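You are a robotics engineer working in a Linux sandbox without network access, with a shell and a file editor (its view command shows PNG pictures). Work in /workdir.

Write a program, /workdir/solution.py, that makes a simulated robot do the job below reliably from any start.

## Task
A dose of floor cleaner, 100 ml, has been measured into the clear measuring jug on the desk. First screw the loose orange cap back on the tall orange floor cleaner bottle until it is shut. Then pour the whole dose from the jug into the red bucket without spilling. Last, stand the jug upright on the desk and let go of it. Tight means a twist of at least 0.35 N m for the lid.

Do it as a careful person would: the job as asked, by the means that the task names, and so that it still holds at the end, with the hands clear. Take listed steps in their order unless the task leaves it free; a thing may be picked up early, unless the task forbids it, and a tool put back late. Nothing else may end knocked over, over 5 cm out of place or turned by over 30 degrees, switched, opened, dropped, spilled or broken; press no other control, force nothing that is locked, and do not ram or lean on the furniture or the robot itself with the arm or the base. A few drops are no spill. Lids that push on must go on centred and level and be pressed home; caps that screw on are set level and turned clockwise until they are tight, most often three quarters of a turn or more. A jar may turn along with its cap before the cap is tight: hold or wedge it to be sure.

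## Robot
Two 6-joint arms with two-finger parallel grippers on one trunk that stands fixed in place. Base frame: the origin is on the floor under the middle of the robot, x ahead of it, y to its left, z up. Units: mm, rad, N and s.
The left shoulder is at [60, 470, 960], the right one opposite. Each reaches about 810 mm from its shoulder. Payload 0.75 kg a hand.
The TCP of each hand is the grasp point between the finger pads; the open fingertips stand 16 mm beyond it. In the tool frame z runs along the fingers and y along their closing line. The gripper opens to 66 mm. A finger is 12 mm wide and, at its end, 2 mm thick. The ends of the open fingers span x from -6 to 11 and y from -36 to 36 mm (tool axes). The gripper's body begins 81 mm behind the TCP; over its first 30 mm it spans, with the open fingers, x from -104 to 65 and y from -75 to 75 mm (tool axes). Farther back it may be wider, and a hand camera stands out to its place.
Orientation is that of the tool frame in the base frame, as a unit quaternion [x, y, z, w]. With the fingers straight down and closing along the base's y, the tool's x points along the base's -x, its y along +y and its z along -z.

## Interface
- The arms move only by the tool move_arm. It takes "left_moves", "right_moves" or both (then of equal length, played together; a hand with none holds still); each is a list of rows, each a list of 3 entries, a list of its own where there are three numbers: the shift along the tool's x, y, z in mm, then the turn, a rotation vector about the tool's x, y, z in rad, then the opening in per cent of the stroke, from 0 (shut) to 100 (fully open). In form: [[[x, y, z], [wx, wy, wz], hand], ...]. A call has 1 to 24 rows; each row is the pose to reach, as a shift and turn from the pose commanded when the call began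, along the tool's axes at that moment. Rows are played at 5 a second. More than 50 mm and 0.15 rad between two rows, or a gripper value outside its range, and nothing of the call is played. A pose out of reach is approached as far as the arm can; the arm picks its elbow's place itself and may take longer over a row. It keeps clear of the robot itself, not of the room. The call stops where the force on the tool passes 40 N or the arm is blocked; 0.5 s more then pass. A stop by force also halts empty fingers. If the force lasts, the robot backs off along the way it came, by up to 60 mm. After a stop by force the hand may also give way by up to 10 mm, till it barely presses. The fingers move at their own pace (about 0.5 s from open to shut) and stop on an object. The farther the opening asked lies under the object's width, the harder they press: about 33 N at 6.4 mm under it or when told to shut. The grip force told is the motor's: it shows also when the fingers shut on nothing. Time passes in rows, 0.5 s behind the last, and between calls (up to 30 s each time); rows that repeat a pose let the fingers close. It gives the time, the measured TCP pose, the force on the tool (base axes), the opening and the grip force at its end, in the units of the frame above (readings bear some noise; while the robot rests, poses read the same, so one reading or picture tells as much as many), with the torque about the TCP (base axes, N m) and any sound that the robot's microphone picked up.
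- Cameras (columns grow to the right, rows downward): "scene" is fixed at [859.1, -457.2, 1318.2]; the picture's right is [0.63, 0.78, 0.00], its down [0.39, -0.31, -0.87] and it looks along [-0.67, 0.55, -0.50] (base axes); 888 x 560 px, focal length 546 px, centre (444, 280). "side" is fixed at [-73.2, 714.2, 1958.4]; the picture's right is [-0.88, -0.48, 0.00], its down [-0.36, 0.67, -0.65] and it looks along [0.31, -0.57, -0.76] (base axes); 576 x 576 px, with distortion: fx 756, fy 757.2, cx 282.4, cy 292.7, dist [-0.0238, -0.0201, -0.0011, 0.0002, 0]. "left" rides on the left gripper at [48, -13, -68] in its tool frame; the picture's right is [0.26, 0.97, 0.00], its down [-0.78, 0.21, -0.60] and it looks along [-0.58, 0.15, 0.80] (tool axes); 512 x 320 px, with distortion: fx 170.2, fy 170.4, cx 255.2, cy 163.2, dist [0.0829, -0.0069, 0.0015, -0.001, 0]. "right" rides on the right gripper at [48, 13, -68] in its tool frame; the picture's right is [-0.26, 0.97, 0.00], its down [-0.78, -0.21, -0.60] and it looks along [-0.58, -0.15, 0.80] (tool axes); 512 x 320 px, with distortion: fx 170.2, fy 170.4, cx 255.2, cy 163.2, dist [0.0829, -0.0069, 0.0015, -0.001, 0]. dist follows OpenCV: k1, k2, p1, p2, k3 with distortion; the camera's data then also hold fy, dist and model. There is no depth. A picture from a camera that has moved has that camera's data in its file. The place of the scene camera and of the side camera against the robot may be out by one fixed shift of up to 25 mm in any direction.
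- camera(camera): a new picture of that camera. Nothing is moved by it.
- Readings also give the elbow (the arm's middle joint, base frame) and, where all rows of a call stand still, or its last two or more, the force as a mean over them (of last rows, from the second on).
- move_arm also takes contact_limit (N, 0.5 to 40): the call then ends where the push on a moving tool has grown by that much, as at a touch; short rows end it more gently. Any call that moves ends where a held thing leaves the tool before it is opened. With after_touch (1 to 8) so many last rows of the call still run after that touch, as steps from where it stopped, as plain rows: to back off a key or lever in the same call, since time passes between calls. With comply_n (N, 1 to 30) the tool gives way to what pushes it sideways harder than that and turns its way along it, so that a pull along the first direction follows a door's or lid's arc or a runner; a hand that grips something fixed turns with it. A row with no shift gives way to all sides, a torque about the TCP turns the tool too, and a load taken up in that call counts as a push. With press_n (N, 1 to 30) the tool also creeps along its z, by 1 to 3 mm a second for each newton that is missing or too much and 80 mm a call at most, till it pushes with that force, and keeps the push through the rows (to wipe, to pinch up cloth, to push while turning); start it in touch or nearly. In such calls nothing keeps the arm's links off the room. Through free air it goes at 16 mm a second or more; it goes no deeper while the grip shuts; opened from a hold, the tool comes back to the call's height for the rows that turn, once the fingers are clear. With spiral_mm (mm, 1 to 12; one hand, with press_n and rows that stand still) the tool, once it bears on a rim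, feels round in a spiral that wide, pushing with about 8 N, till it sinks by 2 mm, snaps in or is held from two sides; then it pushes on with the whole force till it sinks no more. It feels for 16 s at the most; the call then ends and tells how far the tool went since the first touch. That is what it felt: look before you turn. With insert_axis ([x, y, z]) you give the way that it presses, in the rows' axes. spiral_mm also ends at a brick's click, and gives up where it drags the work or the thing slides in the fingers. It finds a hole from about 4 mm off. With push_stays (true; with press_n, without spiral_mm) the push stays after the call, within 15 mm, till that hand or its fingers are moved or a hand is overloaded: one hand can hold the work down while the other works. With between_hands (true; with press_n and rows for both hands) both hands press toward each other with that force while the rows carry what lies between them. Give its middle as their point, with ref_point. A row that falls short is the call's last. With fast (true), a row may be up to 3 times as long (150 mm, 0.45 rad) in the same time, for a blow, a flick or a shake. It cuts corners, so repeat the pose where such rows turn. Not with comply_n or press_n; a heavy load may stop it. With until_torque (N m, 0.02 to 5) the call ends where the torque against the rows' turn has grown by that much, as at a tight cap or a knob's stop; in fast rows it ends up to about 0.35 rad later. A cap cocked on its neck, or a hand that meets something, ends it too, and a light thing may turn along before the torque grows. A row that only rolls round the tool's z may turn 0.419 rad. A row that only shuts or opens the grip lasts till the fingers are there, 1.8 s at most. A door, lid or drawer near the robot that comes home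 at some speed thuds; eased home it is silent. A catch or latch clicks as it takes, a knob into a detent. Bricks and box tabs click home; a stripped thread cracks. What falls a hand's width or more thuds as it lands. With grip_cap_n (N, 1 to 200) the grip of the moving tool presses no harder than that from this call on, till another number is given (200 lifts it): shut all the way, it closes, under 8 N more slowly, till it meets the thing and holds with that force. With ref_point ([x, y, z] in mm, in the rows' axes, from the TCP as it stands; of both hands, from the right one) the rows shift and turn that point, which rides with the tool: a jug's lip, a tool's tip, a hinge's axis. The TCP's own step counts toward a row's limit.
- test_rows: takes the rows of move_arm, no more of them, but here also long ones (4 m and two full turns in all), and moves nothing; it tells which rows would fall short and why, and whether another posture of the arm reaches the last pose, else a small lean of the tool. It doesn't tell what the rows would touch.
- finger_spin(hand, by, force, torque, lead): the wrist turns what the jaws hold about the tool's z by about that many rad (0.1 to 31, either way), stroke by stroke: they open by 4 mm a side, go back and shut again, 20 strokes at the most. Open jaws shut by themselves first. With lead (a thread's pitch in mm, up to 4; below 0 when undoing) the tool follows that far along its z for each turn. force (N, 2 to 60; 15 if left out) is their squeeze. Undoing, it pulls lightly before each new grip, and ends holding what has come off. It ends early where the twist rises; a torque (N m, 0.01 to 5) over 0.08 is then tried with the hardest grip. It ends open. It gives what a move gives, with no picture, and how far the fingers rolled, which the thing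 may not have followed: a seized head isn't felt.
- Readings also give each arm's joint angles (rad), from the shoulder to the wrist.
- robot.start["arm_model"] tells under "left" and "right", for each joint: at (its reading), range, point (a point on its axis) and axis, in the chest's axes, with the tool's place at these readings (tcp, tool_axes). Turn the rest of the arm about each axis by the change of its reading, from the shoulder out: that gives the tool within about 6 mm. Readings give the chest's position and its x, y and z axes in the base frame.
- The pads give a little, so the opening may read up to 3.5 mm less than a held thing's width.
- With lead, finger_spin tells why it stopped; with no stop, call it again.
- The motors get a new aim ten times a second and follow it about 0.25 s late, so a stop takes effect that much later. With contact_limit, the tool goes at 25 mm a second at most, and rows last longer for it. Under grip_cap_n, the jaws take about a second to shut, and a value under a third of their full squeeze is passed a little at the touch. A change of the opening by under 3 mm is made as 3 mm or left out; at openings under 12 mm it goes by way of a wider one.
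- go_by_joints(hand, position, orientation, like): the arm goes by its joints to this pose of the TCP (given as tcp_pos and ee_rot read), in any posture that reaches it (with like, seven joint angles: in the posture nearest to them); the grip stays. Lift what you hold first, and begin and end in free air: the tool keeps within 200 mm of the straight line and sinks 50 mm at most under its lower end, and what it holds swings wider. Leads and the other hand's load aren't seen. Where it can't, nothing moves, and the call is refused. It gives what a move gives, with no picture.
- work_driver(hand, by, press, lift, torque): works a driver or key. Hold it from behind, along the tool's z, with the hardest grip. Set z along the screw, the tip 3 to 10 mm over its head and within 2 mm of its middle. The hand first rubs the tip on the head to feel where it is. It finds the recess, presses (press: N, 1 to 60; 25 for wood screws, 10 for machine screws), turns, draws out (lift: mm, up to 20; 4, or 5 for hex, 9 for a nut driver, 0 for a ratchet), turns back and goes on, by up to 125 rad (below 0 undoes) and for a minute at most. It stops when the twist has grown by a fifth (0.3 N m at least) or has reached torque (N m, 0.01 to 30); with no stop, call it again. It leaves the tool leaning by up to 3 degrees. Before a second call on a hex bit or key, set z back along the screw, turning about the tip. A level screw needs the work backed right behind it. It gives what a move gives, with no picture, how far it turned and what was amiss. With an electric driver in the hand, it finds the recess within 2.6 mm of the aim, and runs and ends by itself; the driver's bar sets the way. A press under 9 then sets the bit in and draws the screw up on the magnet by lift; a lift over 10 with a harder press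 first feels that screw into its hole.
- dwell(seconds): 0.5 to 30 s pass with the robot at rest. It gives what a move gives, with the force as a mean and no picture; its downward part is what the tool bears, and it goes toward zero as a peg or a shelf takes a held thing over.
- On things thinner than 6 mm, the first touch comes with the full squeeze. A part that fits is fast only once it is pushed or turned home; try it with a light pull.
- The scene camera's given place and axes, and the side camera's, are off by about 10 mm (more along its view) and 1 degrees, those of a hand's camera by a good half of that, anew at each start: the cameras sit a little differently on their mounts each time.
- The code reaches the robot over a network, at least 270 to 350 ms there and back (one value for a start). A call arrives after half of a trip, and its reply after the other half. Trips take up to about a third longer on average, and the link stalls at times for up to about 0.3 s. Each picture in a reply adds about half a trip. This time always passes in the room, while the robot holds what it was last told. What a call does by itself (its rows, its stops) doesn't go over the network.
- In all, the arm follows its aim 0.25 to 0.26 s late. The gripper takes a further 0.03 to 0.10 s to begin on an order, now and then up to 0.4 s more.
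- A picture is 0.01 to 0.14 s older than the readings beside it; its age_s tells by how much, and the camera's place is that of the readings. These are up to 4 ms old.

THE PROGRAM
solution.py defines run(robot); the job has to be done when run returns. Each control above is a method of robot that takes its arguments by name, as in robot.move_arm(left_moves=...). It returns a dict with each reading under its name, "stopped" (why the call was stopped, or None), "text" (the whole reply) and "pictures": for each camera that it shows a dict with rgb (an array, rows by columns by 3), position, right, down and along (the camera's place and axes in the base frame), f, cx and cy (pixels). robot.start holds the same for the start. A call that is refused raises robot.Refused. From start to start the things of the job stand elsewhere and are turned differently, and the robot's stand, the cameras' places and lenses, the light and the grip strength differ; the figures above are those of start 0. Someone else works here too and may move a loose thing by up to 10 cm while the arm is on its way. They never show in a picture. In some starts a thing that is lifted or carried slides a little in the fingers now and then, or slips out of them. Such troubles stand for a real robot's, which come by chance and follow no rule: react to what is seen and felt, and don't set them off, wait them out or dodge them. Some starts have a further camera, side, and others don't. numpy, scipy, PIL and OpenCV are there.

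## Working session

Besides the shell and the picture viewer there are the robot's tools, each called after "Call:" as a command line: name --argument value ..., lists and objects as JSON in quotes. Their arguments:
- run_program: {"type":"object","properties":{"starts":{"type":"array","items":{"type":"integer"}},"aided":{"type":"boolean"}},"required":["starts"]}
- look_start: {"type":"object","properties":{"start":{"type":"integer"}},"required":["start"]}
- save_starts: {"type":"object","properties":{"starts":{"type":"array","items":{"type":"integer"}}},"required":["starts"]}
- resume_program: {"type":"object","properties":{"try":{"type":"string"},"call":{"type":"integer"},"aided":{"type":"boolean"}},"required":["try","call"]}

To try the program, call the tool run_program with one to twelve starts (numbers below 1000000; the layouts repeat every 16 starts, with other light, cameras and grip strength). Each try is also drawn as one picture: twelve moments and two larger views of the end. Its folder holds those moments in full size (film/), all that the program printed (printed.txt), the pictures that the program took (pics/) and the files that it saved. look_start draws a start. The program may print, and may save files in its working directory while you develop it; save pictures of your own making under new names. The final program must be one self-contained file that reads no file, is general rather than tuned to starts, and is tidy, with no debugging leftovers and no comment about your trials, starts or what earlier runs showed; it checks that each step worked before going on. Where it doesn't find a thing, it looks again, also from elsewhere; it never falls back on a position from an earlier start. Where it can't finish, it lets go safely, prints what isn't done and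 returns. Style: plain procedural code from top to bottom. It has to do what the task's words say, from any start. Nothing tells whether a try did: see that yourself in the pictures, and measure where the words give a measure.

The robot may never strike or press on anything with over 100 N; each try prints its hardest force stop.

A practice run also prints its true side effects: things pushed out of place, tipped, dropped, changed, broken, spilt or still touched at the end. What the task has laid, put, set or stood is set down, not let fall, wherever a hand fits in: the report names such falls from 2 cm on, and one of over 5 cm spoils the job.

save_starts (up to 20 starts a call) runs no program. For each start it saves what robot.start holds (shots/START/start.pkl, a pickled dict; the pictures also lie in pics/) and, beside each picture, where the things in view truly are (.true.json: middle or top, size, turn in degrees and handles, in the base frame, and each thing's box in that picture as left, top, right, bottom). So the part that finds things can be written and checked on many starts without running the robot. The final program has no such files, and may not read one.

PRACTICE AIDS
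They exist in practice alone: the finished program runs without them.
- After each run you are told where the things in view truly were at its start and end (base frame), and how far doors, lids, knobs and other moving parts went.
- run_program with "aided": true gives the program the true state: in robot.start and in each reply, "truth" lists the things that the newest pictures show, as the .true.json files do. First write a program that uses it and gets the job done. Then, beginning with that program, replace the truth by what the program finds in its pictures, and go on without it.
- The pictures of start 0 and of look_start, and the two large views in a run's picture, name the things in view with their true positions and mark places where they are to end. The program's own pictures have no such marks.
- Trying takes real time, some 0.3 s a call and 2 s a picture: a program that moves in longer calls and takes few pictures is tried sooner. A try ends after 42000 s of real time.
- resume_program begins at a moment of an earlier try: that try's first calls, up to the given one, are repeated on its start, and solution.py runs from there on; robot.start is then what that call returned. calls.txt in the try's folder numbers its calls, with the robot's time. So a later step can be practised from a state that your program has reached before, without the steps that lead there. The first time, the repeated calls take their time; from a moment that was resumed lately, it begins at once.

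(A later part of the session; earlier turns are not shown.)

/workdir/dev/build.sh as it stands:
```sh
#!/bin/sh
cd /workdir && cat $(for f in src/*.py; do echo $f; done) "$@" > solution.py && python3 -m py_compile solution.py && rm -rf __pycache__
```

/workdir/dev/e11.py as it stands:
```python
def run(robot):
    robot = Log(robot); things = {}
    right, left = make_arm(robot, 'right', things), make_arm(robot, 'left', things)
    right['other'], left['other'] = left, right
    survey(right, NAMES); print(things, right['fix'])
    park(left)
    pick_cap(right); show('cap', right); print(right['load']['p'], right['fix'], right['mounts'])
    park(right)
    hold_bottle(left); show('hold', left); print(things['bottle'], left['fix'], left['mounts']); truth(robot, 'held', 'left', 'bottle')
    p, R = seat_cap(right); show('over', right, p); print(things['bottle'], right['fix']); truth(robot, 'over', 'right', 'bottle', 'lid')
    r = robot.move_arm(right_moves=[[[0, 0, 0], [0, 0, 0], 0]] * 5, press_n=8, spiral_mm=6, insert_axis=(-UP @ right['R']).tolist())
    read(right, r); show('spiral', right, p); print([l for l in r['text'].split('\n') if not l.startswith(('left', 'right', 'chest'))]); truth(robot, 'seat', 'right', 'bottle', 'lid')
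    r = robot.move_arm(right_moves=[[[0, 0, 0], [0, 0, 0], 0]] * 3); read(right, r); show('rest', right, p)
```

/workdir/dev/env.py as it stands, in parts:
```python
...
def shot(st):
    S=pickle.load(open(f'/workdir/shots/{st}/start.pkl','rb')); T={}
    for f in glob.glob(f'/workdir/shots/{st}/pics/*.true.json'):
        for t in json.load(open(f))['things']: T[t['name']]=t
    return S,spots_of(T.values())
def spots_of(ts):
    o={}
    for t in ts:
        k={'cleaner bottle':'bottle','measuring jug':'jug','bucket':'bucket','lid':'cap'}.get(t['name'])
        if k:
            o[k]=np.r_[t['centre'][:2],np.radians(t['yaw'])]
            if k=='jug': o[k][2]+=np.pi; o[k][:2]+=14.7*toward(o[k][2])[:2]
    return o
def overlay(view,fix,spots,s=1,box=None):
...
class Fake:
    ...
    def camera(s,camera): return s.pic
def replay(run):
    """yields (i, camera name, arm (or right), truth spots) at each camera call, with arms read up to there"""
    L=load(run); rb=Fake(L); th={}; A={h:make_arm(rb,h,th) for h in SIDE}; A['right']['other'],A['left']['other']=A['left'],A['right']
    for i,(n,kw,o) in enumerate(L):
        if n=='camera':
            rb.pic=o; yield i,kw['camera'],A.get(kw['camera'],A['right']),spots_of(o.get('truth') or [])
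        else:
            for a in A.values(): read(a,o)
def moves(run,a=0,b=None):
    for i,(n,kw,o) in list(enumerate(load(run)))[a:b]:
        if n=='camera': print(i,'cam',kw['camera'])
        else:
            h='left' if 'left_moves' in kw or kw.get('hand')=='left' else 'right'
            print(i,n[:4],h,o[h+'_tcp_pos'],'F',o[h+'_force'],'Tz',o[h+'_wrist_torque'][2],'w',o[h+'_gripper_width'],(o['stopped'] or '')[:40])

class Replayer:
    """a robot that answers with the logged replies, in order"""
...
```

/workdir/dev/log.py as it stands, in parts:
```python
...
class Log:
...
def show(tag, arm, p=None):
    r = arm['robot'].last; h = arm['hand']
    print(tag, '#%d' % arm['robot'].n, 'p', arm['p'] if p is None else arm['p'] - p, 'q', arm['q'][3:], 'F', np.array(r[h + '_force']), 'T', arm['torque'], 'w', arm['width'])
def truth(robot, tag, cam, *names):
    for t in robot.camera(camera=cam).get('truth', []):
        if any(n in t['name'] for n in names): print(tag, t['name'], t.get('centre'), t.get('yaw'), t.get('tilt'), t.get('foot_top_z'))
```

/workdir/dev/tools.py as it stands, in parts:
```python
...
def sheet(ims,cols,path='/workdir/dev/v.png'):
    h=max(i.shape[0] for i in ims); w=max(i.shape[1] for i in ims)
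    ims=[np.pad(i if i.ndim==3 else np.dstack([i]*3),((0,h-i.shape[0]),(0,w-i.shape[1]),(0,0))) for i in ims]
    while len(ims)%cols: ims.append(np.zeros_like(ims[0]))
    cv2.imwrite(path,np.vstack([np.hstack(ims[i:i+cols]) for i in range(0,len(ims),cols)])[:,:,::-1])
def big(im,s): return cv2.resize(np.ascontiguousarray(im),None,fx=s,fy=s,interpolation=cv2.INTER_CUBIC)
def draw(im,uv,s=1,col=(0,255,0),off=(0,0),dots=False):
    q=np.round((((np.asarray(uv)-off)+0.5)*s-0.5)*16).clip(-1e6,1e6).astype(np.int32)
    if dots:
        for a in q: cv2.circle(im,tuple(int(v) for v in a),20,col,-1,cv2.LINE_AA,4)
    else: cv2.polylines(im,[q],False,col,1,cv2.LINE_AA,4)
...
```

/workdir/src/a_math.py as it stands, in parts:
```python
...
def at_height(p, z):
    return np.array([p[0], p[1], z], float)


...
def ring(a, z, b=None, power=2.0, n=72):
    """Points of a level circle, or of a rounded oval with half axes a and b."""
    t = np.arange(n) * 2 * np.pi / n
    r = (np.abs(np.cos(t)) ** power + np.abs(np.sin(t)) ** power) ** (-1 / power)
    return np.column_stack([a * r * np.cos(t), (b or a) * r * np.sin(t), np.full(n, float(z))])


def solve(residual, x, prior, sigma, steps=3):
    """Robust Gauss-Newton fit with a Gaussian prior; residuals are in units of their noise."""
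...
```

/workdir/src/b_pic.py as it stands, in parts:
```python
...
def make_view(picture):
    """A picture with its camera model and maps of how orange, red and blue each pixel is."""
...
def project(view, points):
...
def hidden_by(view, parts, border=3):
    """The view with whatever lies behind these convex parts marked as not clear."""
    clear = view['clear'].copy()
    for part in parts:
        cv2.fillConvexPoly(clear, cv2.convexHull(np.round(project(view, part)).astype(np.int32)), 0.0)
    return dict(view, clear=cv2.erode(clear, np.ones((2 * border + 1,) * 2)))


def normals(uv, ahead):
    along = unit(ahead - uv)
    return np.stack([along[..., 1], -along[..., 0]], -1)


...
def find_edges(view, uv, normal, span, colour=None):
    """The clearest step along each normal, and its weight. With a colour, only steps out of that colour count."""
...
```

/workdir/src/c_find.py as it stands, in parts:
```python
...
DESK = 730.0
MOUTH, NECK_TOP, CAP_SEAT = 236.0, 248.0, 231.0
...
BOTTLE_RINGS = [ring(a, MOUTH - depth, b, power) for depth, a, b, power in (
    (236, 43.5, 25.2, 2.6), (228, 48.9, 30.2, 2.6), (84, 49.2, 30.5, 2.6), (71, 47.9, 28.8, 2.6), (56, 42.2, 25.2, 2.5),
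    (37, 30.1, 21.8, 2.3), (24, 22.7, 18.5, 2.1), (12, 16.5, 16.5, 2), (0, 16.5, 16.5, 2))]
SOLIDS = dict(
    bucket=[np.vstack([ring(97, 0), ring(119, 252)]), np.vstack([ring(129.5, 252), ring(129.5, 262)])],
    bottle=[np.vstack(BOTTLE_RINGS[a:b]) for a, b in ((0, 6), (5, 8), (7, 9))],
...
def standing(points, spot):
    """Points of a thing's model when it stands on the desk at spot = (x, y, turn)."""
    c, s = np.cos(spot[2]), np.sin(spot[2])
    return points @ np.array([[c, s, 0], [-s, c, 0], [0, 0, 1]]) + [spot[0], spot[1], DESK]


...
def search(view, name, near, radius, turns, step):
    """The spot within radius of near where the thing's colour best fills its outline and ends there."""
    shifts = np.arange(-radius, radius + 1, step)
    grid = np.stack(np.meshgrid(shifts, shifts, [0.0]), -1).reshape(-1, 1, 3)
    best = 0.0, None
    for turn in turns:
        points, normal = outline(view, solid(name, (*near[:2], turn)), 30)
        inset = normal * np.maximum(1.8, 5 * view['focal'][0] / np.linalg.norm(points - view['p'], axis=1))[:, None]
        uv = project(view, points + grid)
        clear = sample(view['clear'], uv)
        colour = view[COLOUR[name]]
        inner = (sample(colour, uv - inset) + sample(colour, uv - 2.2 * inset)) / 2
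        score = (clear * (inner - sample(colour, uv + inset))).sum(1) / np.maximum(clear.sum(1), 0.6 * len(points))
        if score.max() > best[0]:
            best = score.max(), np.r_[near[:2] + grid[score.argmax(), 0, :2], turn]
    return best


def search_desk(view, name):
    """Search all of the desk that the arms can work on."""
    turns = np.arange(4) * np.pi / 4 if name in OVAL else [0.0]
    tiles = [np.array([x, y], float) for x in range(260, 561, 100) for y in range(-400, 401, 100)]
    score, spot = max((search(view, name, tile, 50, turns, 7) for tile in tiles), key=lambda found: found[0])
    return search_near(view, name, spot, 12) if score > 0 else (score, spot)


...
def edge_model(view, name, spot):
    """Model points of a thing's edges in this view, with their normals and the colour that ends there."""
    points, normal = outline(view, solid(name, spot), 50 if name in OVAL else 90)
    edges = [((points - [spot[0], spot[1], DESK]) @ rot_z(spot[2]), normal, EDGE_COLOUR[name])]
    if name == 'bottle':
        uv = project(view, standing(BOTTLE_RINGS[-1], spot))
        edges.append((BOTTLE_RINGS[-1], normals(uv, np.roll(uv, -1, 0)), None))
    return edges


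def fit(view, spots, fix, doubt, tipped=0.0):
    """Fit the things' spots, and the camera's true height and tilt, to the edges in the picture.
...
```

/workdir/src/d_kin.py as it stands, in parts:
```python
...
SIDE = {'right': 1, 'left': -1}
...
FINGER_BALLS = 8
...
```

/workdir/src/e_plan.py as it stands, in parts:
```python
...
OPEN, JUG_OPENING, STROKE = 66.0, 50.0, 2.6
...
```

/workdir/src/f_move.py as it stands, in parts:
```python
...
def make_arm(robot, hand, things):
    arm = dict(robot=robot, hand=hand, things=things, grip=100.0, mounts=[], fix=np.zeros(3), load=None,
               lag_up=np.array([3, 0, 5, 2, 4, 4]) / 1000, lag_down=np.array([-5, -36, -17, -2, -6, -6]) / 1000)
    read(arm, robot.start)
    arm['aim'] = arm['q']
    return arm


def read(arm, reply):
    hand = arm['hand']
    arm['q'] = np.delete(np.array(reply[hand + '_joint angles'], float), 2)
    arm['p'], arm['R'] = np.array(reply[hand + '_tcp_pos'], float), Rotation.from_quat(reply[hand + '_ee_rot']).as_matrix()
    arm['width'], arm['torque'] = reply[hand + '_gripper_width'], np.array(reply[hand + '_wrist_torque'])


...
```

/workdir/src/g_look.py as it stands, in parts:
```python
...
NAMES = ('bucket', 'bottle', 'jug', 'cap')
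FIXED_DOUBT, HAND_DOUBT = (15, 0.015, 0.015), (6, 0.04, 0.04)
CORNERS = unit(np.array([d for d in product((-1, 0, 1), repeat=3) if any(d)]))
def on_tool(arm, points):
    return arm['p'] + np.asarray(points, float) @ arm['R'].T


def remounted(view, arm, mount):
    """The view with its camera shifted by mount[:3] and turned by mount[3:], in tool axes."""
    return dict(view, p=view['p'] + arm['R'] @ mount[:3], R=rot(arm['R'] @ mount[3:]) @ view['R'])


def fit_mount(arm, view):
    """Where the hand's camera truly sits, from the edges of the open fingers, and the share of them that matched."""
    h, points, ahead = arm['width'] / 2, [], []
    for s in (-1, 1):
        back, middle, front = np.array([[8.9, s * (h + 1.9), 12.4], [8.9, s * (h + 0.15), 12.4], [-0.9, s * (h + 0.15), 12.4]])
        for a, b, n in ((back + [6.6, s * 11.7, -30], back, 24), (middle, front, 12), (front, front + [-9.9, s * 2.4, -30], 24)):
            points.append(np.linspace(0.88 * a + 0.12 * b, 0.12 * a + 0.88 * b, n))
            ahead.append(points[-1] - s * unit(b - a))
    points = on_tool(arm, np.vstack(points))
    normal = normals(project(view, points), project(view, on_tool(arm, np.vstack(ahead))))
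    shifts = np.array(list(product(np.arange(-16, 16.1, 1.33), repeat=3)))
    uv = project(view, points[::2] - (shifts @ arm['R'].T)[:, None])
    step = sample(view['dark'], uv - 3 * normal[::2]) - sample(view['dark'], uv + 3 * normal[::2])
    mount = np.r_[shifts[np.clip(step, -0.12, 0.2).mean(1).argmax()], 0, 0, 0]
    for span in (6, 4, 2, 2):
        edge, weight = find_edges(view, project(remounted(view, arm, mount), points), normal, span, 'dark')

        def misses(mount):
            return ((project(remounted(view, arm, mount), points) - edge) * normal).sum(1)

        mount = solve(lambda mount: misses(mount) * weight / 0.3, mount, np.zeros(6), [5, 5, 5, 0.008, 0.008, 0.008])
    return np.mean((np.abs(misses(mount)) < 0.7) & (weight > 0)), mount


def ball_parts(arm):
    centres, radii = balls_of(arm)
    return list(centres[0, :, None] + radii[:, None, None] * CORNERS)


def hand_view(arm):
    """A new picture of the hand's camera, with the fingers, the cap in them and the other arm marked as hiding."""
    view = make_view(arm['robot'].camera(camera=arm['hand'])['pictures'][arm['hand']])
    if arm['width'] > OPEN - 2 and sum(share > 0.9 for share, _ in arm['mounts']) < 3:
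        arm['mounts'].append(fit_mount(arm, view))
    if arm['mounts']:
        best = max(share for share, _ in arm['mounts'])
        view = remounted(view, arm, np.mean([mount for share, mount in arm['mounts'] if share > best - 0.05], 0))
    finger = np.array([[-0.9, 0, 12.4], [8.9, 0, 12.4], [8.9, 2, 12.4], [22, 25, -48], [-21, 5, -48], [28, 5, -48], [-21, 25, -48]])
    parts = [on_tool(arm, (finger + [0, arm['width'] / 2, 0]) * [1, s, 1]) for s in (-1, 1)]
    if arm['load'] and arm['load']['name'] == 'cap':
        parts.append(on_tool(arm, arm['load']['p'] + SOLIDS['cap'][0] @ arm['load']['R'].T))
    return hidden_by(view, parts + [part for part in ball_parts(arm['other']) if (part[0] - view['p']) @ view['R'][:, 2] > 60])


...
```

```bash
cd /workdir && cat > dev/rep.py <<'E'
# usage: exec; rerun(run, fn) replays the logged replies through the current code and collects overlays
exec(open('/workdir/dev/env.py').read())
ims=[]; _ft=find_things
def find_things(view,guesses,radius,doubt,fix=np.zeros(3)):
    f,s=_ft(view,guesses,radius,doubt,fix); T=spots_of(RB.L[RB.n][2].get('truth') or [])
    print(RB.n,RB.L[RB.n][1].get('camera'),'fix',f,{n:(s[n]-T[n] if n in T else s[n]) for n in s}); ims.append((RB.n,overlay(view,f,s,1))); return f,s
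def rerun(run,script):
    global RB
    RB=Replayer(run); g=globals(); g['Log']=lambda r:r; g['show']=lambda *a:None
    g['truth']=lambda robot,tag,cam,*n: robot.camera(camera=cam)
    if script: exec(open(script).read(),g)
    try: g['run'](RB)
    except (StopIteration,RuntimeError) as e: print('end:',e)
E
cat > /tmp/r.py <<'E'
exec(open('/workdir/dev/rep.py').read())
rerun('015','dev/e11.py')
sheet([i for n,i in ims if i.shape[0]==320][1:],3)
moves('015',8)
E
python3 /tmp/r.py | cut -c1-220
```

```text
1 scene fix [-3.61 -0.01 -0.01] {'bucket': array([-3.65, -0.74, -1.54]), 'bottle': array([-3.1 , -1.27,  3.11]), 'jug': array([-4.09, -0.38,   nan]), 'cap': array([ 313.88, -229.51,    0.24])}
3 right fix [-4.57 -0.05 -0.02] {'bucket': array([ 2.5 , -6.29, -1.06]), 'bottle': array([-8.39, -5.37,  3.16]), 'jug': array([-3.96, -4.14,   nan])}
5 right fix [-0.28 -0.07 -0.  ] {'bottle': array([-7.26, -9.34,  3.07]), 'jug': array([-6.11, -9.68,   nan]), 'cap': array([-10.58,  -7.74,   1.69])}
{'bucket': array([423.5 , 203.71,   0.67]), 'bottle': array([ 417.74, -154.34,    2.18]), 'jug': array([353.59, -19.68,   0.  ]), 'cap': array([ 309.42, -237.74,    0.12])} [-0.28 -0.07 -0.  ]
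8 right fix [-5.94 -0.    0.  ] {'cap': array([-3.93,  5.4 ,  1.68])}
12 right fix [-6.07 -0.   -0.  ] {'cap': array([-2.99,  1.59,  1.7 ])}
[ 0.53  0.   21.51] [-6.07 -0.   -0.  ] [(np.float64(0.8166666666666667), array([-0.31, -5.95,  0.66,  0.01,  0.  ,  0.  ])), (np.float64(0.875), array([-0.28, -6.11,  0.94,  0.  , -0.  ,  0.  ])), (np.float64(0.66666666
21 left fix [-7.21  0.   -0.02] {'bottle': array([17.06,  5.92,  3.44])}
26 left fix [-6.44 -0.01 -0.09] {'bottle': array([-1.69,  6.58,  4.32])}
[ 423.31 -138.42    3.43] [-6.44 -0.01 -0.09] [(np.float64(0.825), array([ 0.69,  5.02, 13.18,  0.01,  0.  ,  0.04])), (np.float64(0.95), array([ 2.99, -0.77,  6.46,  0.01,  0.  , -0.  ]))]
35 right fix [ 1.27 -0.05 -0.01] {'bottle': array([-2.63, -2.65,  3.08])}
[ 421.37 -149.65    2.25] [ 1.27 -0.05 -0.01]
['t: 96.2', 'the right tool went since the first touch: [-1.9, -4.8, -17.8]', 'stopped in row 5 (right hand): it sank and bears again, or is held from two sides; the commanded pose is now the measured one']
8 cam right
9 move right [316.6, -221.3, 802.7] F [-8.1, -8.8, 4.9] Tz -0.04 w 66.0 
10 move right [318.7, -221.5, 803.2] F [9.4, 10.8, -5.7] Tz 0.04 w 66.0 
11 move right [315.9, -224.8, 801.4] F [9.8, 9.4, -6.2] Tz -0.03 w 66.0 
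12 cam right
13 move right [317.4, -228.2, 768.5] F [-0.8, -0.4, 4.8] Tz -0.02 w 66.0 
14 move right [316.7, -229.2, 758.0] F [-2.0, -2.4, 5.6] Tz 0.08 w 66.0 
15 move right [317.6, -227.9, 757.6] F [2.9, 2.5, 5.6] Tz 0.06 w 37.7 
16 move right [318.2, -228.8, 847.3] F [0.4, -1.3, -10.3] Tz -0.03 w 37.7 
17 move right [261.7, -433.8, 1161.6] F [2.0, 0.5, -8.6] Tz 0.05 w 37.7 
18 move right [248.3, -442.2, 1171.3] F [1.4, 0.5, -8.5] Tz 0.07 w 37.7 
19 move left [477.2, 247.1, 1158.7] F [-10.5, 12.3, -6.8] Tz 0.32 w 66.0 
20 move left [356.8, -130.1, 941.8] F [-1.3, 7.1, 4.0] Tz -0.02 w 66.0 
21 cam left
22 move left [405.0, -120.8, 936.5] F [-7.8, 21.9, 5.7] Tz 0.36 w 66.0 
23 move left [402.7, -122.5, 936.1] F [-3.2, 9.7, -0.3] Tz 0.13 w 66.0 
24 move left [401.0, -123.7, 936.3] F [-0.8, 4.3, -2.7] Tz 0.38 w 66.0 
25 move left [400.8, -123.5, 935.8] F [5.8, -19.1, -5.1] Tz -0.19 w 66.0 
26 cam left
27 move left [419.0, -132.4, 934.8] F [-8.8, 24.3, 4.6] Tz 0.34 w 66.0 
28 move left [419.0, -133.8, 932.3] F [-7.7, 24.7, 3.9] Tz -0.37 w 66.0 
29 move left [416.1, -135.3, 931.9] F [-4.6, 17.5, 4.4] Tz -0.4 w 66.0 
30 move left [426.2, -141.7, 929.4] F [-10.1, 25.1, 4.6] Tz 0.3 w 66.0 
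31 move left [428.0, -141.6, 930.4] F [2.2, -12.3, 1.6] Tz 0.39 w 52.8 
32 cam left
33 move right [386.5, -260.2, 1100.5] F [-12.1, -8.7, -7.8] Tz -0.04 w 37.7 
34 move right [396.5, -138.4, 1028.0] F [-14.2, -14.7, -7.9] Tz -0.04 w 37.7 
35 cam right
36 move right [418.4, -141.5, 1006.3] F [7.4, 7.1, 14.7] Tz -0.02 w 37.7 
37 move right [418.7, -141.2, 1006.2] F [9.9, 10.8, 16.7] Tz 0.07 w 37.7 
38 move right [420.7, -143.3, 1006.4] F [-16.9, -11.9, -2.4] Tz -0.03 w 37.7 
39 move right [420.8, -143.4, 1006.3] F [13.7, 10.7, 17.6] Tz -0.04 w 37.7 
40 cam right
41 move right [418.9, -148.1, 988.8] F [4.6, 5.0, 5.3] Tz -0.01 w 37.7 stopped in row 5 (right hand): it sank a
42 cam right
43 move right [418.8, -148.1, 988.8] F [4.5, 3.9, 4.5] Tz 0.02 w 37.7 
```

View /workdir/dev/v.png

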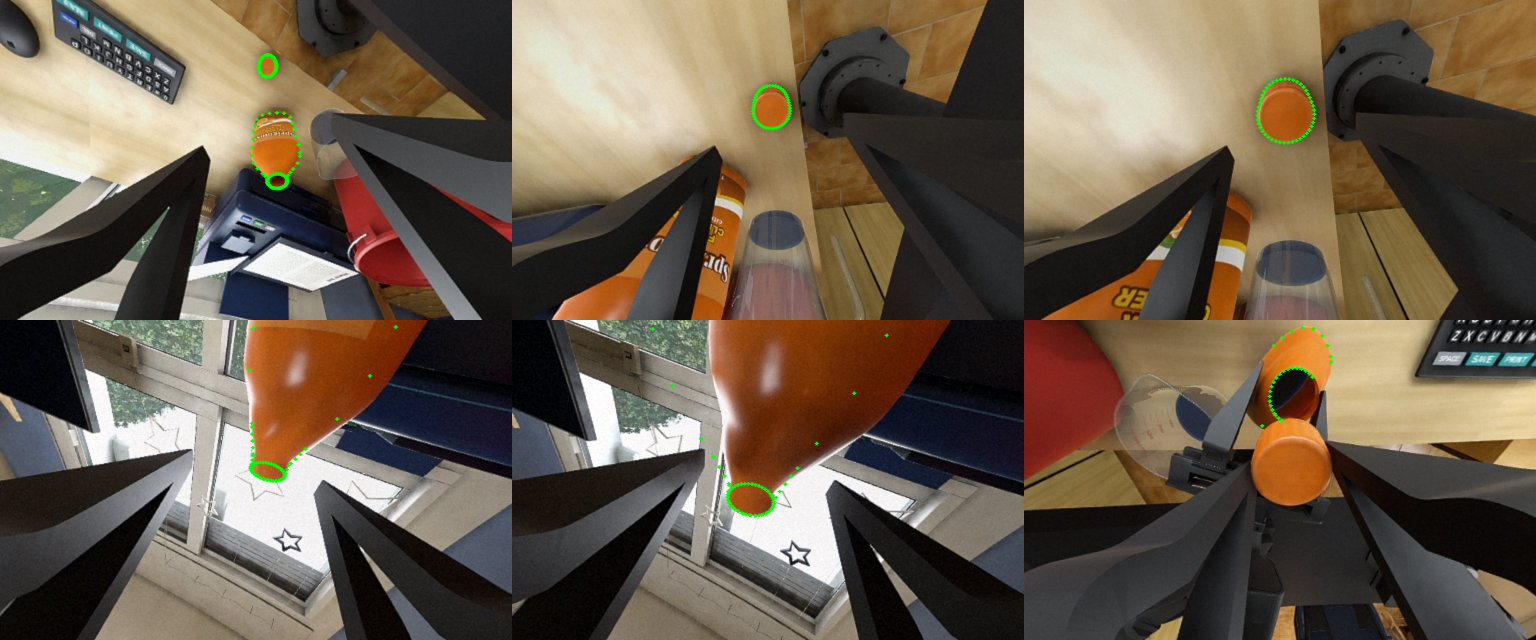

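```bash
cd /workdir && cat > /tmp/r.py <<'E'
exec(open('/workdir/dev/env.py').read())
out=[]
for i,cam,arm,T in replay('015'):
    if cam in SIDE: v=hand_view(arm)
    if i==35:
        fix,sp=find_things(v,dict(bottle=T['bottle']),27,HAND_DOUBT); print(fix,sp,T)
        box=(200,0,340,130)
        out+=[big(v['image'].astype(np.uint8)[0:130,200:340],4),overlay(v,fix,sp,4,box),big((v['clear']*255).astype(np.uint8)[0:130,200:340],4)]
    if i in(21,26):
        raw=make_view(arm['robot'].pic['pictures']['left']); print(fit_mount(arm,raw))
        im=big(raw['image'].astype(np.uint8)[100:250,150:360],2.66)
        for m,col in ((arm['mounts'][-1][1],(0,255,0)),(np.zeros(6),(255,0,0))):
            w=remounted(raw,arm,m); h=33
            for s in(-1,1):
                b,mi,f=np.array([[8.9, s * (h + 1.9), 12.4], [8.9, s * (h + 0.15), 12.4], [-0.9, s * (h + 0.15), 12.4]])
                draw(im,project(w,on_tool(arm,[b+[6.6,s*11.7,-30],b,mi,f,f+[-9.9,s*2.4,-30]])),2.66,col,(150,100))
        out.append(im)
sheet(out[2:]+out[:2],3)
E
python3 /tmp/r.py | cut -c1-220
```

```text
(np.float64(0.825), array([ 0.69,  5.02, 13.18,  0.01,  0.  ,  0.04]))
(np.float64(0.95), array([ 2.99, -0.77,  6.46,  0.01,  0.  , -0.  ]))
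[ 2.32 -0.05 -0.  ] {'bottle': array([ 420.54, -149.75,   -0.92])} {'bottle': array([ 424.  , -147.  ,   -0.84]), 'jug': array([359.7 , -10.  ,   6.28]), 'bucket': array([421.  , 210.  ,   1.73]), 'cap': array([ 401.  , 
```

View /workdir/dev/v.png

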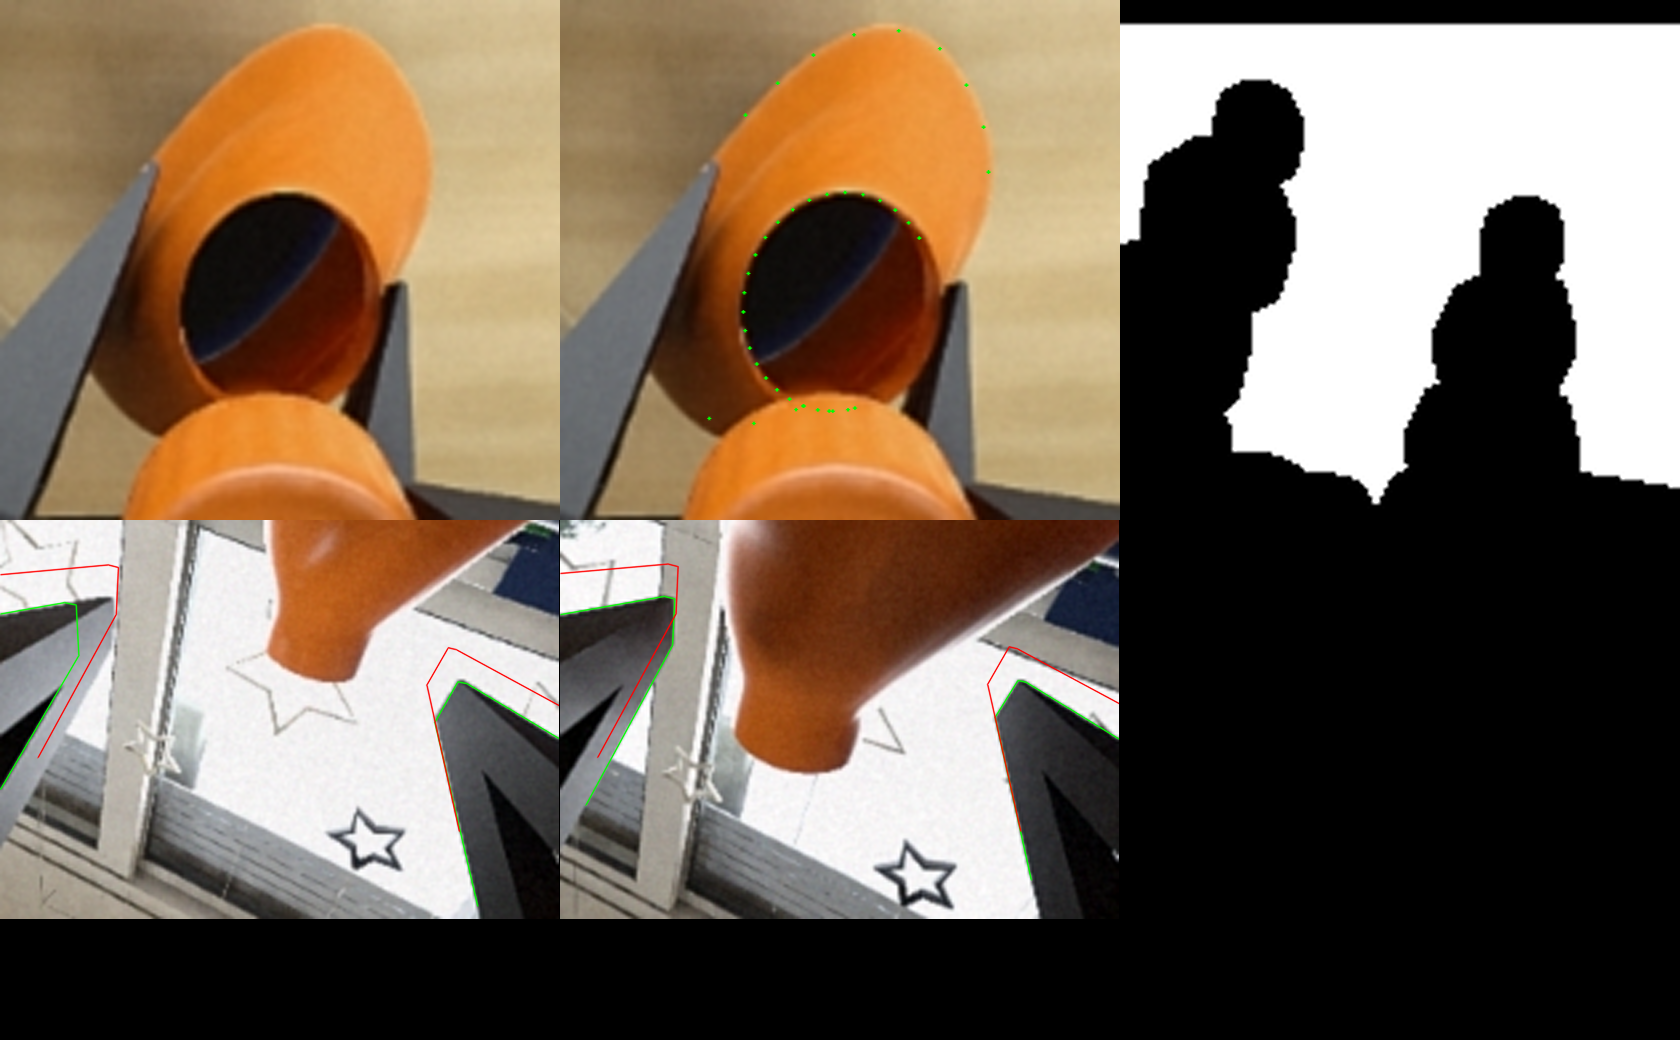

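```bash
cd /workdir && python3 - <<'E'
p='src/g_look.py'; s=open(p).read()
s=s.replace('''    """Where the hand's camera truly sits, from the edges of the open fingers, and the share of them that matched."""''','''    """Where the hand's camera truly sits, from the edges of the open fingers."""''')
s=s.replace("""    return np.mean((np.abs(misses(mount)) < 0.7) & (weight > 0)), mount
""","""    return mount
""")
a=s.index("    view = make_view(arm['robot'].camera(camera=arm['hand'])"); b=s.index("    finger = np.array")
s=s[:a]+"""    picture = arm['robot'].camera(camera=arm['hand'])['pictures'][arm['hand']]
    if arm['width'] > OPEN - 1 and len(arm['backdrops']) < 8:
        arm['backdrops'].append(picture['rgb'])
        arm['mount'] = fit_mount(arm, make_view(dict(picture, rgb=np.mean(arm['backdrops'], 0))))
    view = remounted(make_view(picture), arm, arm['mount'])
"""+s[b:]
s=s.replace("""    return hidden_by(view, parts + [part for part in ball_parts(arm['other']) if (part[0] - view['p']) @ view['R'][:, 2] > 60])""",
"""    parts += [part for part in ball_parts(arm['other'])[FINGER_BALLS:] if (part[0] - view['p']) @ view['R'][:, 2] > 60]
    return hidden_by(view, parts)""")
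open(p,'w').write(s)
p='src/f_move.py'; s=open(p).read()
s=s.replace("""grip=100.0, mounts=[], fix=np.zeros(3), load=None,
""","""grip=100.0, load=None, fix=np.zeros(3), mount=np.zeros(6),
               backdrops=[robot.start['pictures'][hand]['rgb']] if hand in robot.start['pictures'] else [],
""")
open(p,'w').write(s)
p='src/c_find.py'; s=open(p).read()
s=s.replace("""        if score.max() > best[0]:""","""        score -= 0.06 * abs(turn - np.nan_to_num(near[2], nan=turn))
        if score.max() > best[0]:""")
s=s.replace("tiles = [np.array([x, y], float) for","tiles = [np.array([x, y, np.nan]) for")
s=s.replace("""        uv = project(view, standing(BOTTLE_RINGS[-1], spot))
        edges.append((BOTTLE_RINGS[-1], normals(uv, np.roll(uv, -1, 0)), None))""","""        uv = project(view, standing(OPENING, spot))
        edges.append((OPENING, normals(uv, np.roll(uv, -1, 0)), None))""")
s=s.replace("    if name == 'bottle':\n","    if name == 'bottle' and view['p'][2] > DESK + MOUTH + 30:\n")
s=s.replace("SOLIDS = dict(\n","OPENING = ring(15.6, MOUTH)\nSOLIDS = dict(\n")
open(p,'w').write(s)
E
sed -i "s/, right\['mounts'\]//; s/, left\['mounts'\]//" dev/e11.py
cat > /tmp/r.py <<'E'
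exec(open('/workdir/dev/env.py').read())
out=[]
for i,cam,arm,T in replay('015'):
    if cam in SIDE: v=hand_view(arm); print(i,cam,arm['mount'])
    if i in (3,5,21,26,35):
        for r in (15,15.6,16.5) if i in(3,35) else (15.6,):
            OPENING=ring(r,MOUTH)
            fix,sp=find_things(v,dict(bottle=T['bottle']),27,HAND_DOUBT); print('   ',r,fix,sp['bottle']-T['bottle'], fit(v,sp,fix,HAND_DOUBT)[2])
        out.append(overlay(v,fix,sp,1))
sheet(out[2:],3)
E
python3 /tmp/r.py | cut -c1-220
```

```text
3 right [ -3.29 -11.26   9.77   0.01   0.    -0.03]
    15 [-3.28 -0.04  0.03] [-19.73  -2.01   0.16] {'bottle': np.float64(0.8707482993197279)}
    15.6 [-0.15 -0.04  0.01] [-12.81  -1.06   0.12] {'bottle': np.float64(0.8783783783783784)}
    16.5 [ 3.3  -0.04 -0.01] [-3.24  0.03  0.06] {'bottle': np.float64(0.9523809523809523)}
5 right [-0.43 -5.6   1.02  0.01 -0.    0.01]
    15.6 [-1.25 -0.07  0.01] [-12.46 -13.05  -0.04] {'bottle': np.float64(0.9144736842105263)}
8 right [-0.28 -5.74  0.56  0.   -0.    0.  ]
12 right [-0.4  -6.04  0.84  0.   -0.    0.01]
21 left [ 2.58 -0.86  6.71  0.01  0.   -0.  ]
    15.6 [-3.22  0.05  0.  ] [16.04  2.27  0.18] {'bottle': np.float64(0.6885245901639344)}
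26 left [ 2.96 -0.84  6.53  0.01  0.   -0.  ]
    15.6 [ 0.3  -0.01  0.05] [14.1   4.59  0.6 ] {'bottle': np.float64(0.6666666666666666)}
32 left [ 2.96 -0.84  6.53  0.01  0.   -0.  ]
35 right [-0.4  -6.04  0.84  0.   -0.    0.01]
    15 [-12.81  -0.03  -0.1 ] [10.18  1.56  0.22] {'bottle': np.float64(0.6892086792089998)}
    15.6 [-9.03 -0.03 -0.08] [7.66 1.42 0.19] {'bottle': np.float64(0.611516218254966)}
    16.5 [-2.6  -0.02 -0.05] [3.29 1.37 0.15] {'bottle': np.float64(0.6230769230769231)}
40 right [-0.4  -6.04  0.84  0.   -0.    0.01]
42 right [-0.4  -6.04  0.84  0.   -0.    0.01]
```

```bash
cd /workdir && python3 - <<'E'
p='src/g_look.py'; s=open(p).read()
a=s.index("    mount = np.r_[shifts[np.clip"); b=s.index("def ball_parts")
s=s[:a]+"""    score, fits = np.clip(step, -0.12, 0.2).mean(1), []

    def misses(mount):
        return ((project(remounted(view, arm, mount), points) - edge) * normal).sum(1)

    for _ in range(6):
        mount = np.r_[shifts[score.argmax()], 0, 0, 0]
        score[np.linalg.norm((shifts - mount[:3]) * [1, 1, 0.6], axis=1) < 4] = -1
        for span in (4, 3, 2, 2):
            edge, weight = find_edges(view, project(remounted(view, arm, mount), points), normal, span, 'dark')
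            mount = solve(lambda mount: misses(mount) * weight / 0.3, mount, np.zeros(6), MOUNT_DOUBT)
        fits.append((np.mean((np.abs(misses(mount)) < 0.7) & (weight > 0)) - 0.01 * np.sum((mount / MOUNT_DOUBT) ** 2), mount))
    return max(fits, key=lambda found: found[0])[1]


"""+s[b:]
s=s.replace("FIXED_DOUBT, HAND_DOUBT = (15, 0.015, 0.015), (6, 0.04, 0.04)","FIXED_DOUBT, HAND_DOUBT, MOUNT_DOUBT = (15, 0.015, 0.015), (6, 0.04, 0.04), (5, 5, 5, 0.008, 0.008, 0.008)")
open(p,'w').write(s)
E
cat > /tmp/r2.py <<'E'
exec(open('/workdir/dev/env.py').read())
ims=[]
for st in range(16):
    S,_=shot(st); rb=Fake([(0,0,S)]); row=[]
    for h in SIDE:
        arm=make_arm(rb,h,{}); raw=make_view(S['pictures'][h]); m=fit_mount(arm,raw); row.append(np.r_[m[:3],m[3:]*1000].round(0))
        im=big(raw['image'].astype(np.uint8)[90:230,150:370],1); w=remounted(raw,arm,m); hh=arm['width']/2
        for s in(-1,1):
            b,mi,f=np.array([[8.9, s * (hh + 1.9), 12.4], [8.9, s * (hh + 0.15), 12.4], [-0.9, s * (hh + 0.15), 12.4]])
            draw(im,project(w,on_tool(arm,[b+[6.6,s*11.7,-30],b,mi,f,f+[-9.9,s*2.4,-30]])),1,(0,255,0),(150,90))
        ims.append(im)
    print(st,*row)
sheet(ims,6)
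E
python3 /tmp/r2.py; cp dev/v.png /tmp/m.png; python3 /tmp/r.py | grep -v '^  ' | head -3
```

```text
0 [-0. -5.  1.  7. -2.  7.] [ 3. -1.  6. 12.  1. -1.]
1 [-3.  2. -0. -8. -3. -5.] [-10.   4.   1.  -2.  -6.  -2.]
2 [ 10.  -2. -12. -10.   0. -12.] [-6. -1. -1.  6. -2. -7.]
3 [-6. -1. -0. -3. -3. -1.] [-3. -3. -2.  1. -9. -2.]
4 [-0. -1. -7. -6.  4.  1.] [-1. -1.  4.  7. -2.  3.]
5 [-1. -0. -4.  5.  0.  5.] [ 6. -2. -2.  7.  3.  1.]
6 [-0.  2. -4. -0.  3. -4.] [ -4.   1.  -1. -10.  10.   2.]
7 [-2.  3.  2. -0.  1. -6.] [ -6.  -4.   3.   0.  -7. -16.]
8 [ -4.  -6. -10.  -5. -13. -12.] [  7.  -3. -10.   7.   1.   4.]
9 [  1.   1.   3.   2. -15.   8.] [ 6.  3. -9. -0. -2. -1.]
10 [  4.   2.  -0. -13.   4.  -2.] [-7.  2.  6. -5. -5.  3.]
11 [ -0.   2.  -8. -13.  -1.   6.] [  3.  -3.  -6. -25.  -1.  -1.]
12 [ 1. -2. -4. -5.  5.  6.] [ 4. -0. -5.  3.  7. -0.]
13 [-2. -2. 11.  7. -4.  7.] [ -6.   1.  -7.   0. -10.   4.]
14 [-2.  3.  7. -7. -6. -2.] [-3.  2.  5.  2. -1. -1.]
15 [-2.  7. -9. -5.  1.  4.] [ 2. -8. -6. -5.  6.  6.]
3 right [-0.33 -5.99  1.02  0.01 -0.    0.01]
5 right [-0.43 -5.62  1.02  0.    0.    0.01]
8 right [-0.28 -5.75  0.56  0.   -0.    0.  ]
```

View /tmp/m.png

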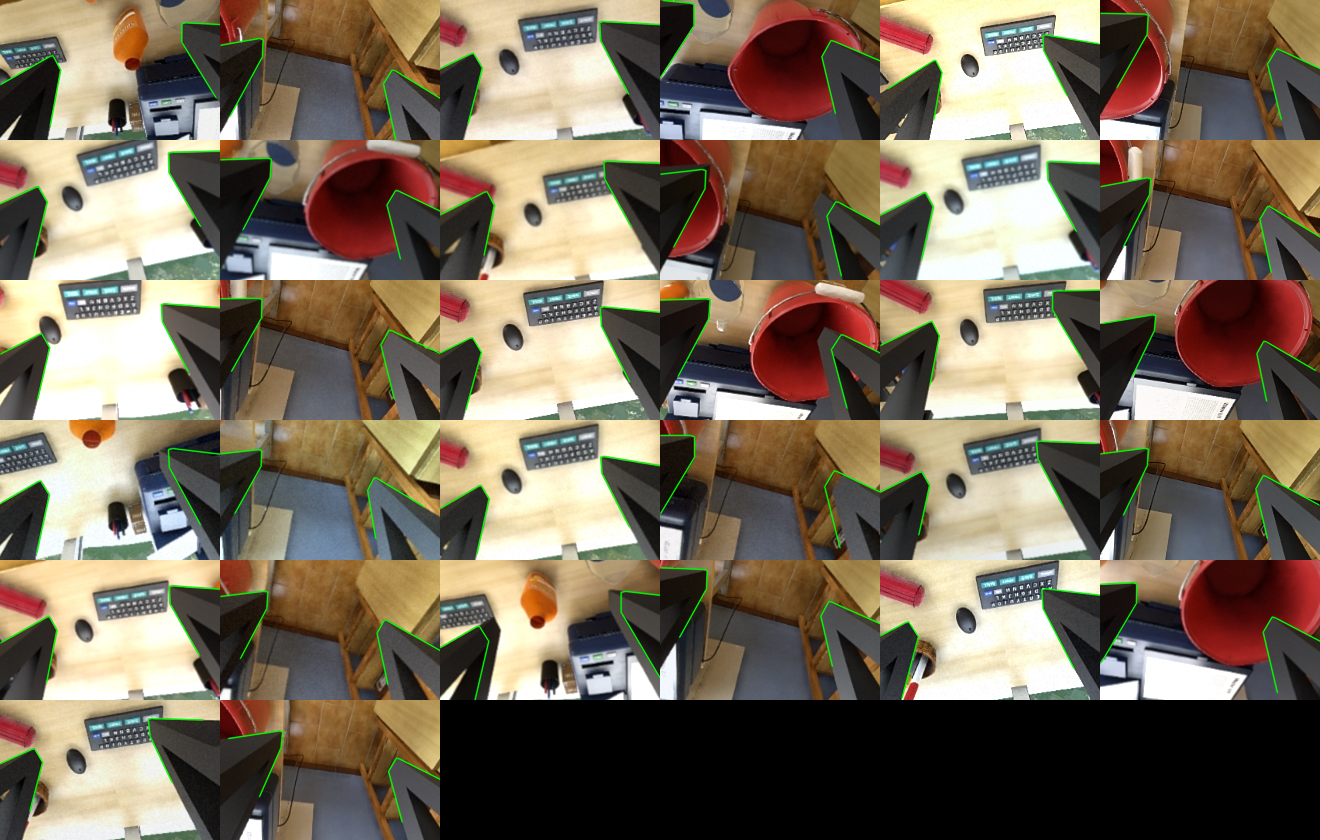

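```bash
cd /workdir && python3 - <<'E'
p='src/g_look.py'; s=open(p).read()
s=s.replace("ball_parts(arm['other'])[FINGER_BALLS:]","ball_parts(arm['other'])")
open(p,'w').write(s)
p='src/c_find.py'; s=open(p).read()
s=s.replace("    if name == 'bottle' and view['p'][2] > DESK + MOUTH + 30:\n","    if name == 'bottle' and np.linalg.norm(view['p'] - at_height(spot, DESK + MOUTH + 130)) < 90:\n")
open(p,'w').write(s)
E
sed -i 's/(15,15.6,16.5) if i in(3,35)/(15.2,15.6,16) if i in(35,)/' /tmp/r.py; python3 /tmp/r.py | grep  '^  ' | cut -c1-150; python3 dev/vistest.py | grep -E '^(s0|s9|s13|014|median)'
cat > dev/e12.py <<'E'
def brief(r): return [l for l in r['text'].split('\n') if not l.startswith(('left', 'right', 'chest'))]
def run(robot):
    robot = Log(robot); things = {}
    right, left = make_arm(robot, 'right', things), make_arm(robot, 'left', things)
    for k in range(2):
        r = robot.finger_spin(hand='right', by=8.0, force=30, torque=0.55, lead=3)
        read(right, r); show('spin', right); print(brief(r), r['left_wrist_torque'], r['left_gripper_width']); truth(robot, 'spun', 'right', 'bottle', 'lid')
E
dev/build.sh dev/log.py dev/e12.py
```

```text
    15.6 [-2.32 -0.05 -0.03] [-2.69 -3.77 -0.02] {'bottle': np.float64(0.868421052631579)}
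    15.6 [ 0.98 -0.07 -0.  ] [-5.79 -8.6  -0.07] {'bottle': np.float64(0.9135802469135802)}
    15.6 [-1.21  0.04  0.02] [17.37  3.17  0.25] {'bottle': np.float64(0.7049180327868853)}
    15.6 [ 0.15 -0.01  0.04] [13.84  4.96  0.63] {'bottle': np.float64(0.6896551724137931)}
    15.2 [-6.17 -0.06 -0.04] [ 3.24 -1.73 -0.02] {'bottle': np.float64(0.7240952597418996)}
    15.6 [-3.47 -0.05 -0.03] [ 1.31 -1.89 -0.03] {'bottle': np.float64(0.7624133504492939)}
    16 [-2.17 -0.06 -0.03] [ 0.16 -2.36 -0.03] {'bottle': np.float64(0.7284345047923323)}
s0      BJC    7 [  4] |  BJC    6 [  3] |  BJC    7 [  4] |  BJC    8 [  3] 0.5s
s9      BJC   56 [  4] |  BJC    8 [  5] |  BJC    7 [  5] |  BJC    8 [  4] 0.5s
s13     BJC   11 [ 29] |  BJC   11 [ 29] |  BJC   11 [ 29] |  BJC   11 [ 29] 0.5s
014.4   BKJ   35 [ -2] |  BKJ    9 [ -4] |  BKJ   36 [ -2] |  BKJ   36 [ -2] 0.4s
014.6  BKJC   33 [ -1] | BKJC   24 [ -2] | BKJC   11 [ -3] | BKJC    9 [ -3] 0.5s
median 21.944040704062058 p90 38.009823539324074 found 2.3194444444444446
```

Call:
resume_program --try "015_start0" --call 43 --aided true

```text
start 0: the program ran to its end; ended at 164 s after 4 calls; force stops 0; side effects: floor cleaner is still touched; picture: runs/016_start0/film.png
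truly, at the start (base frame, mm): cleaner bottle middle [425.0, -145.0, 854.0], turned -51.0 degrees; measuring jug middle [345.0, -10.0, 802.0], turned 180.0 degrees; bucket middle [421.0, 210.0, 862.0], turned 99.0 degrees; office desk top [400.0, 30.0, 730.0], turned -90.0 degrees; bucket handle middle [544.0, 229.0, 968.0], turned to 93.0 degrees (shut 93.0, open -93.0); printer scan key middle [607.0, -112.0, 922.0], slid to -0.0 (shut 0.0, open 2.0)
truly, at the end (base frame, mm): cleaner bottle middle [419.0, -147.0, 854.0], turned -33.0 degrees; measuring jug middle [345.0, -10.0, 802.0], turned 180.0 degrees; bucket middle [421.0, 210.0, 862.0], turned 99.0 degrees; office desk top [400.0, 30.0, 730.0], turned -90.0 degrees; lid middle [419.0, -146.0, 970.0], turned 117.0 degrees; printer scan key middle [607.0, -112.0, 922.0], slid to -0.0 (shut 0.0, open 2.0); printer copy key middle [607.0, -76.0, 922.0], slid to -0.0 (shut 0.0, open 2.0); printer power key middle [607.0, -40.0, 922.0], slid to -0.0 (shut 0.0, open 2.0); ink hatch middle [696.0, -85.0, 936.0], turned to -0.0 degrees (shut 0.0, open 95.0); ink cartridge middle [705.0, -85.0, 915.0], turned -90.0 degrees; printer output flap middle [586.0, 85.0, 814.0], turned to 0.0 degrees (shut 0.0, open 90.0); keyboard z key middle [465.0, -413.0, 746.0], slid to -0.0 (shut 0.0, open 2.0); keyboard a key middle [484.0, -410.0, 746.0], slid to -0.0 (shut 0.0, open 2.0); keyboard q key middle [504.0, -408.0, 746.0], slid to -0.0 (shut 0.0, open 2.0); keyboard space key middle [438.0, -420.0, 746.0], slid to -0.0 (shut 0.0, open 2.0); keyboard x key middle [464.0, -432.0, 746.0], slid to -0.0 (shut 0.0, open 2.0)
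truly, parts that move: bucket handle turns from 93 (shut) to -93 (open) degrees: 93 at the start, 93 to 93 on the way, 93 at the end; printer scan key slides from 0 (shut) to 2 (open) mm: -0 at the start, -0 to -0 on the way, -0 at the end; printer copy key slides from 0 (shut) to 2 (open) mm: -0 at the start, -0 to -0 on the way, -0 at the end; printer power key slides from 0 (shut) to 2 (open) mm: -0 at the start, -0 to -0 on the way, -0 at the end; ink hatch turns from 0 (shut) to 95 (open) degrees: -0 at the start, -0 to -0 on the way, -0 at the end; keyboard space key slides from 0 (shut) to 2 (open) mm: -0 at the start, -0 to -0 on the way, -0 at the end; keyboard z key slides from 0 (shut) to 2 (open) mm: -0 at the start, -0 to -0 on the way, -0 at the end; keyboard a key slides from 0 (shut) to 2 (open) mm: -0 at the start, -0 to -0 on the way, -0 at the end
  ! 1 ['stopped: the twist at the wrist rose to the torque asked for']
spin #1 p [ 417.3 -146.7  985.7] q [0.06 1.44 1.92] F [5.1 4.7 3.4] T [-0.17  0.35 -0.04] w 58.0
['t: 116.5', 'fingers rolled: 4.311', 'strokes: 3', 'stopped: the twist at the wrist rose to the torque asked for'] [0.03, -0.15, -0.1] 46.3
spun cleaner bottle [419.0, -148.0, 854.0] -35.0 0 [730.0, 978.0]
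spun lid [419.0, -148.0, 970.0] 115.0 0 [958.0, 982.0]
  ! 3 ['stopped: the twist at the wrist rose to the torque asked for']
spin #3 p [ 416.5 -144.5  989.7] q [0.07 1.45 2.09] F [3.9 2.8 3.5] T [-0.2   0.37 -0.01] w 65.5
['t: 163.6', 'fingers rolled: 0.0', 'strokes: 2', 'stopped: the twist at the wrist rose to the torque asked for'] [0.05, -0.08, -0.07] 45.0
spun cleaner bottle [419.0, -147.0, 854.0] -33.0 0 [730.0, 978.0]
spun lid [419.0, -146.0, 970.0] 117.0 0 [958.0, 982.0]
```

```bash
cd /workdir && python3 - <<'E'
p='src/c_find.py'; s=open(p).read()
s=s.replace("""    if name == 'bottle' and np.linalg.norm(view['p'] - at_height(spot, DESK + MOUTH + 130)) < 90:
        uv = project(view, standing(OPENING, spot))
        edges.append((OPENING, normals(uv, np.roll(uv, -1, 0)), None))""","""    above = view['p'][2] - DESK - MOUTH
    if name == 'bottle' and above > 30:
        mouth = ring(15.4 if above < 160 else 16.5, MOUTH)  # from close by, the inner edge of the rim is the clearer one
        uv = project(view, standing(mouth, spot))
        edges.append((mouth, normals(uv, np.roll(uv, -1, 0)), None))""")
s=s.replace("OPENING = ring(15.6, MOUTH)\n","")
open(p,'w').write(s)
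E
cat > dev/e12.py <<'E'
def brief(r): return [l for l in r['text'].split('\n') if not l.startswith(('left', 'right', 'chest'))]
def lid(robot):
    T = {t['name']: t for t in robot.camera(camera='scene')['truth']}
    return [(T[n]['yaw'], T[n]['centre'][2]) for n in ('lid', 'cleaner bottle') if n in T]
def run(robot):
    robot = Log(robot); things = {}
    right, left = make_arm(robot, 'right', things), make_arm(robot, 'left', things)
    r = robot.move_arm(right_moves=[[[0, 0, 0], [0, 0, 0], 0]] * 5); print(r['right_wrist_torque'], r['right_gripper_width'], lid(robot))
    for k in range(9):
        r = robot.move_arm(right_moves=[[[0, 0, 0], [0, 0, -0.05], 0]] * 3); print(k, r['right_wrist_torque'][2], r['right_joint angles'][-1], lid(robot))
    for tq in (0.55, 0.8, 1.2):
        r = robot.finger_spin(hand='right', by=8.0, force=30, torque=tq, lead=3); print(tq, brief(r), lid(robot))
E
dev/build.sh dev/log.py dev/e12.py
```

```text
(no output)
```

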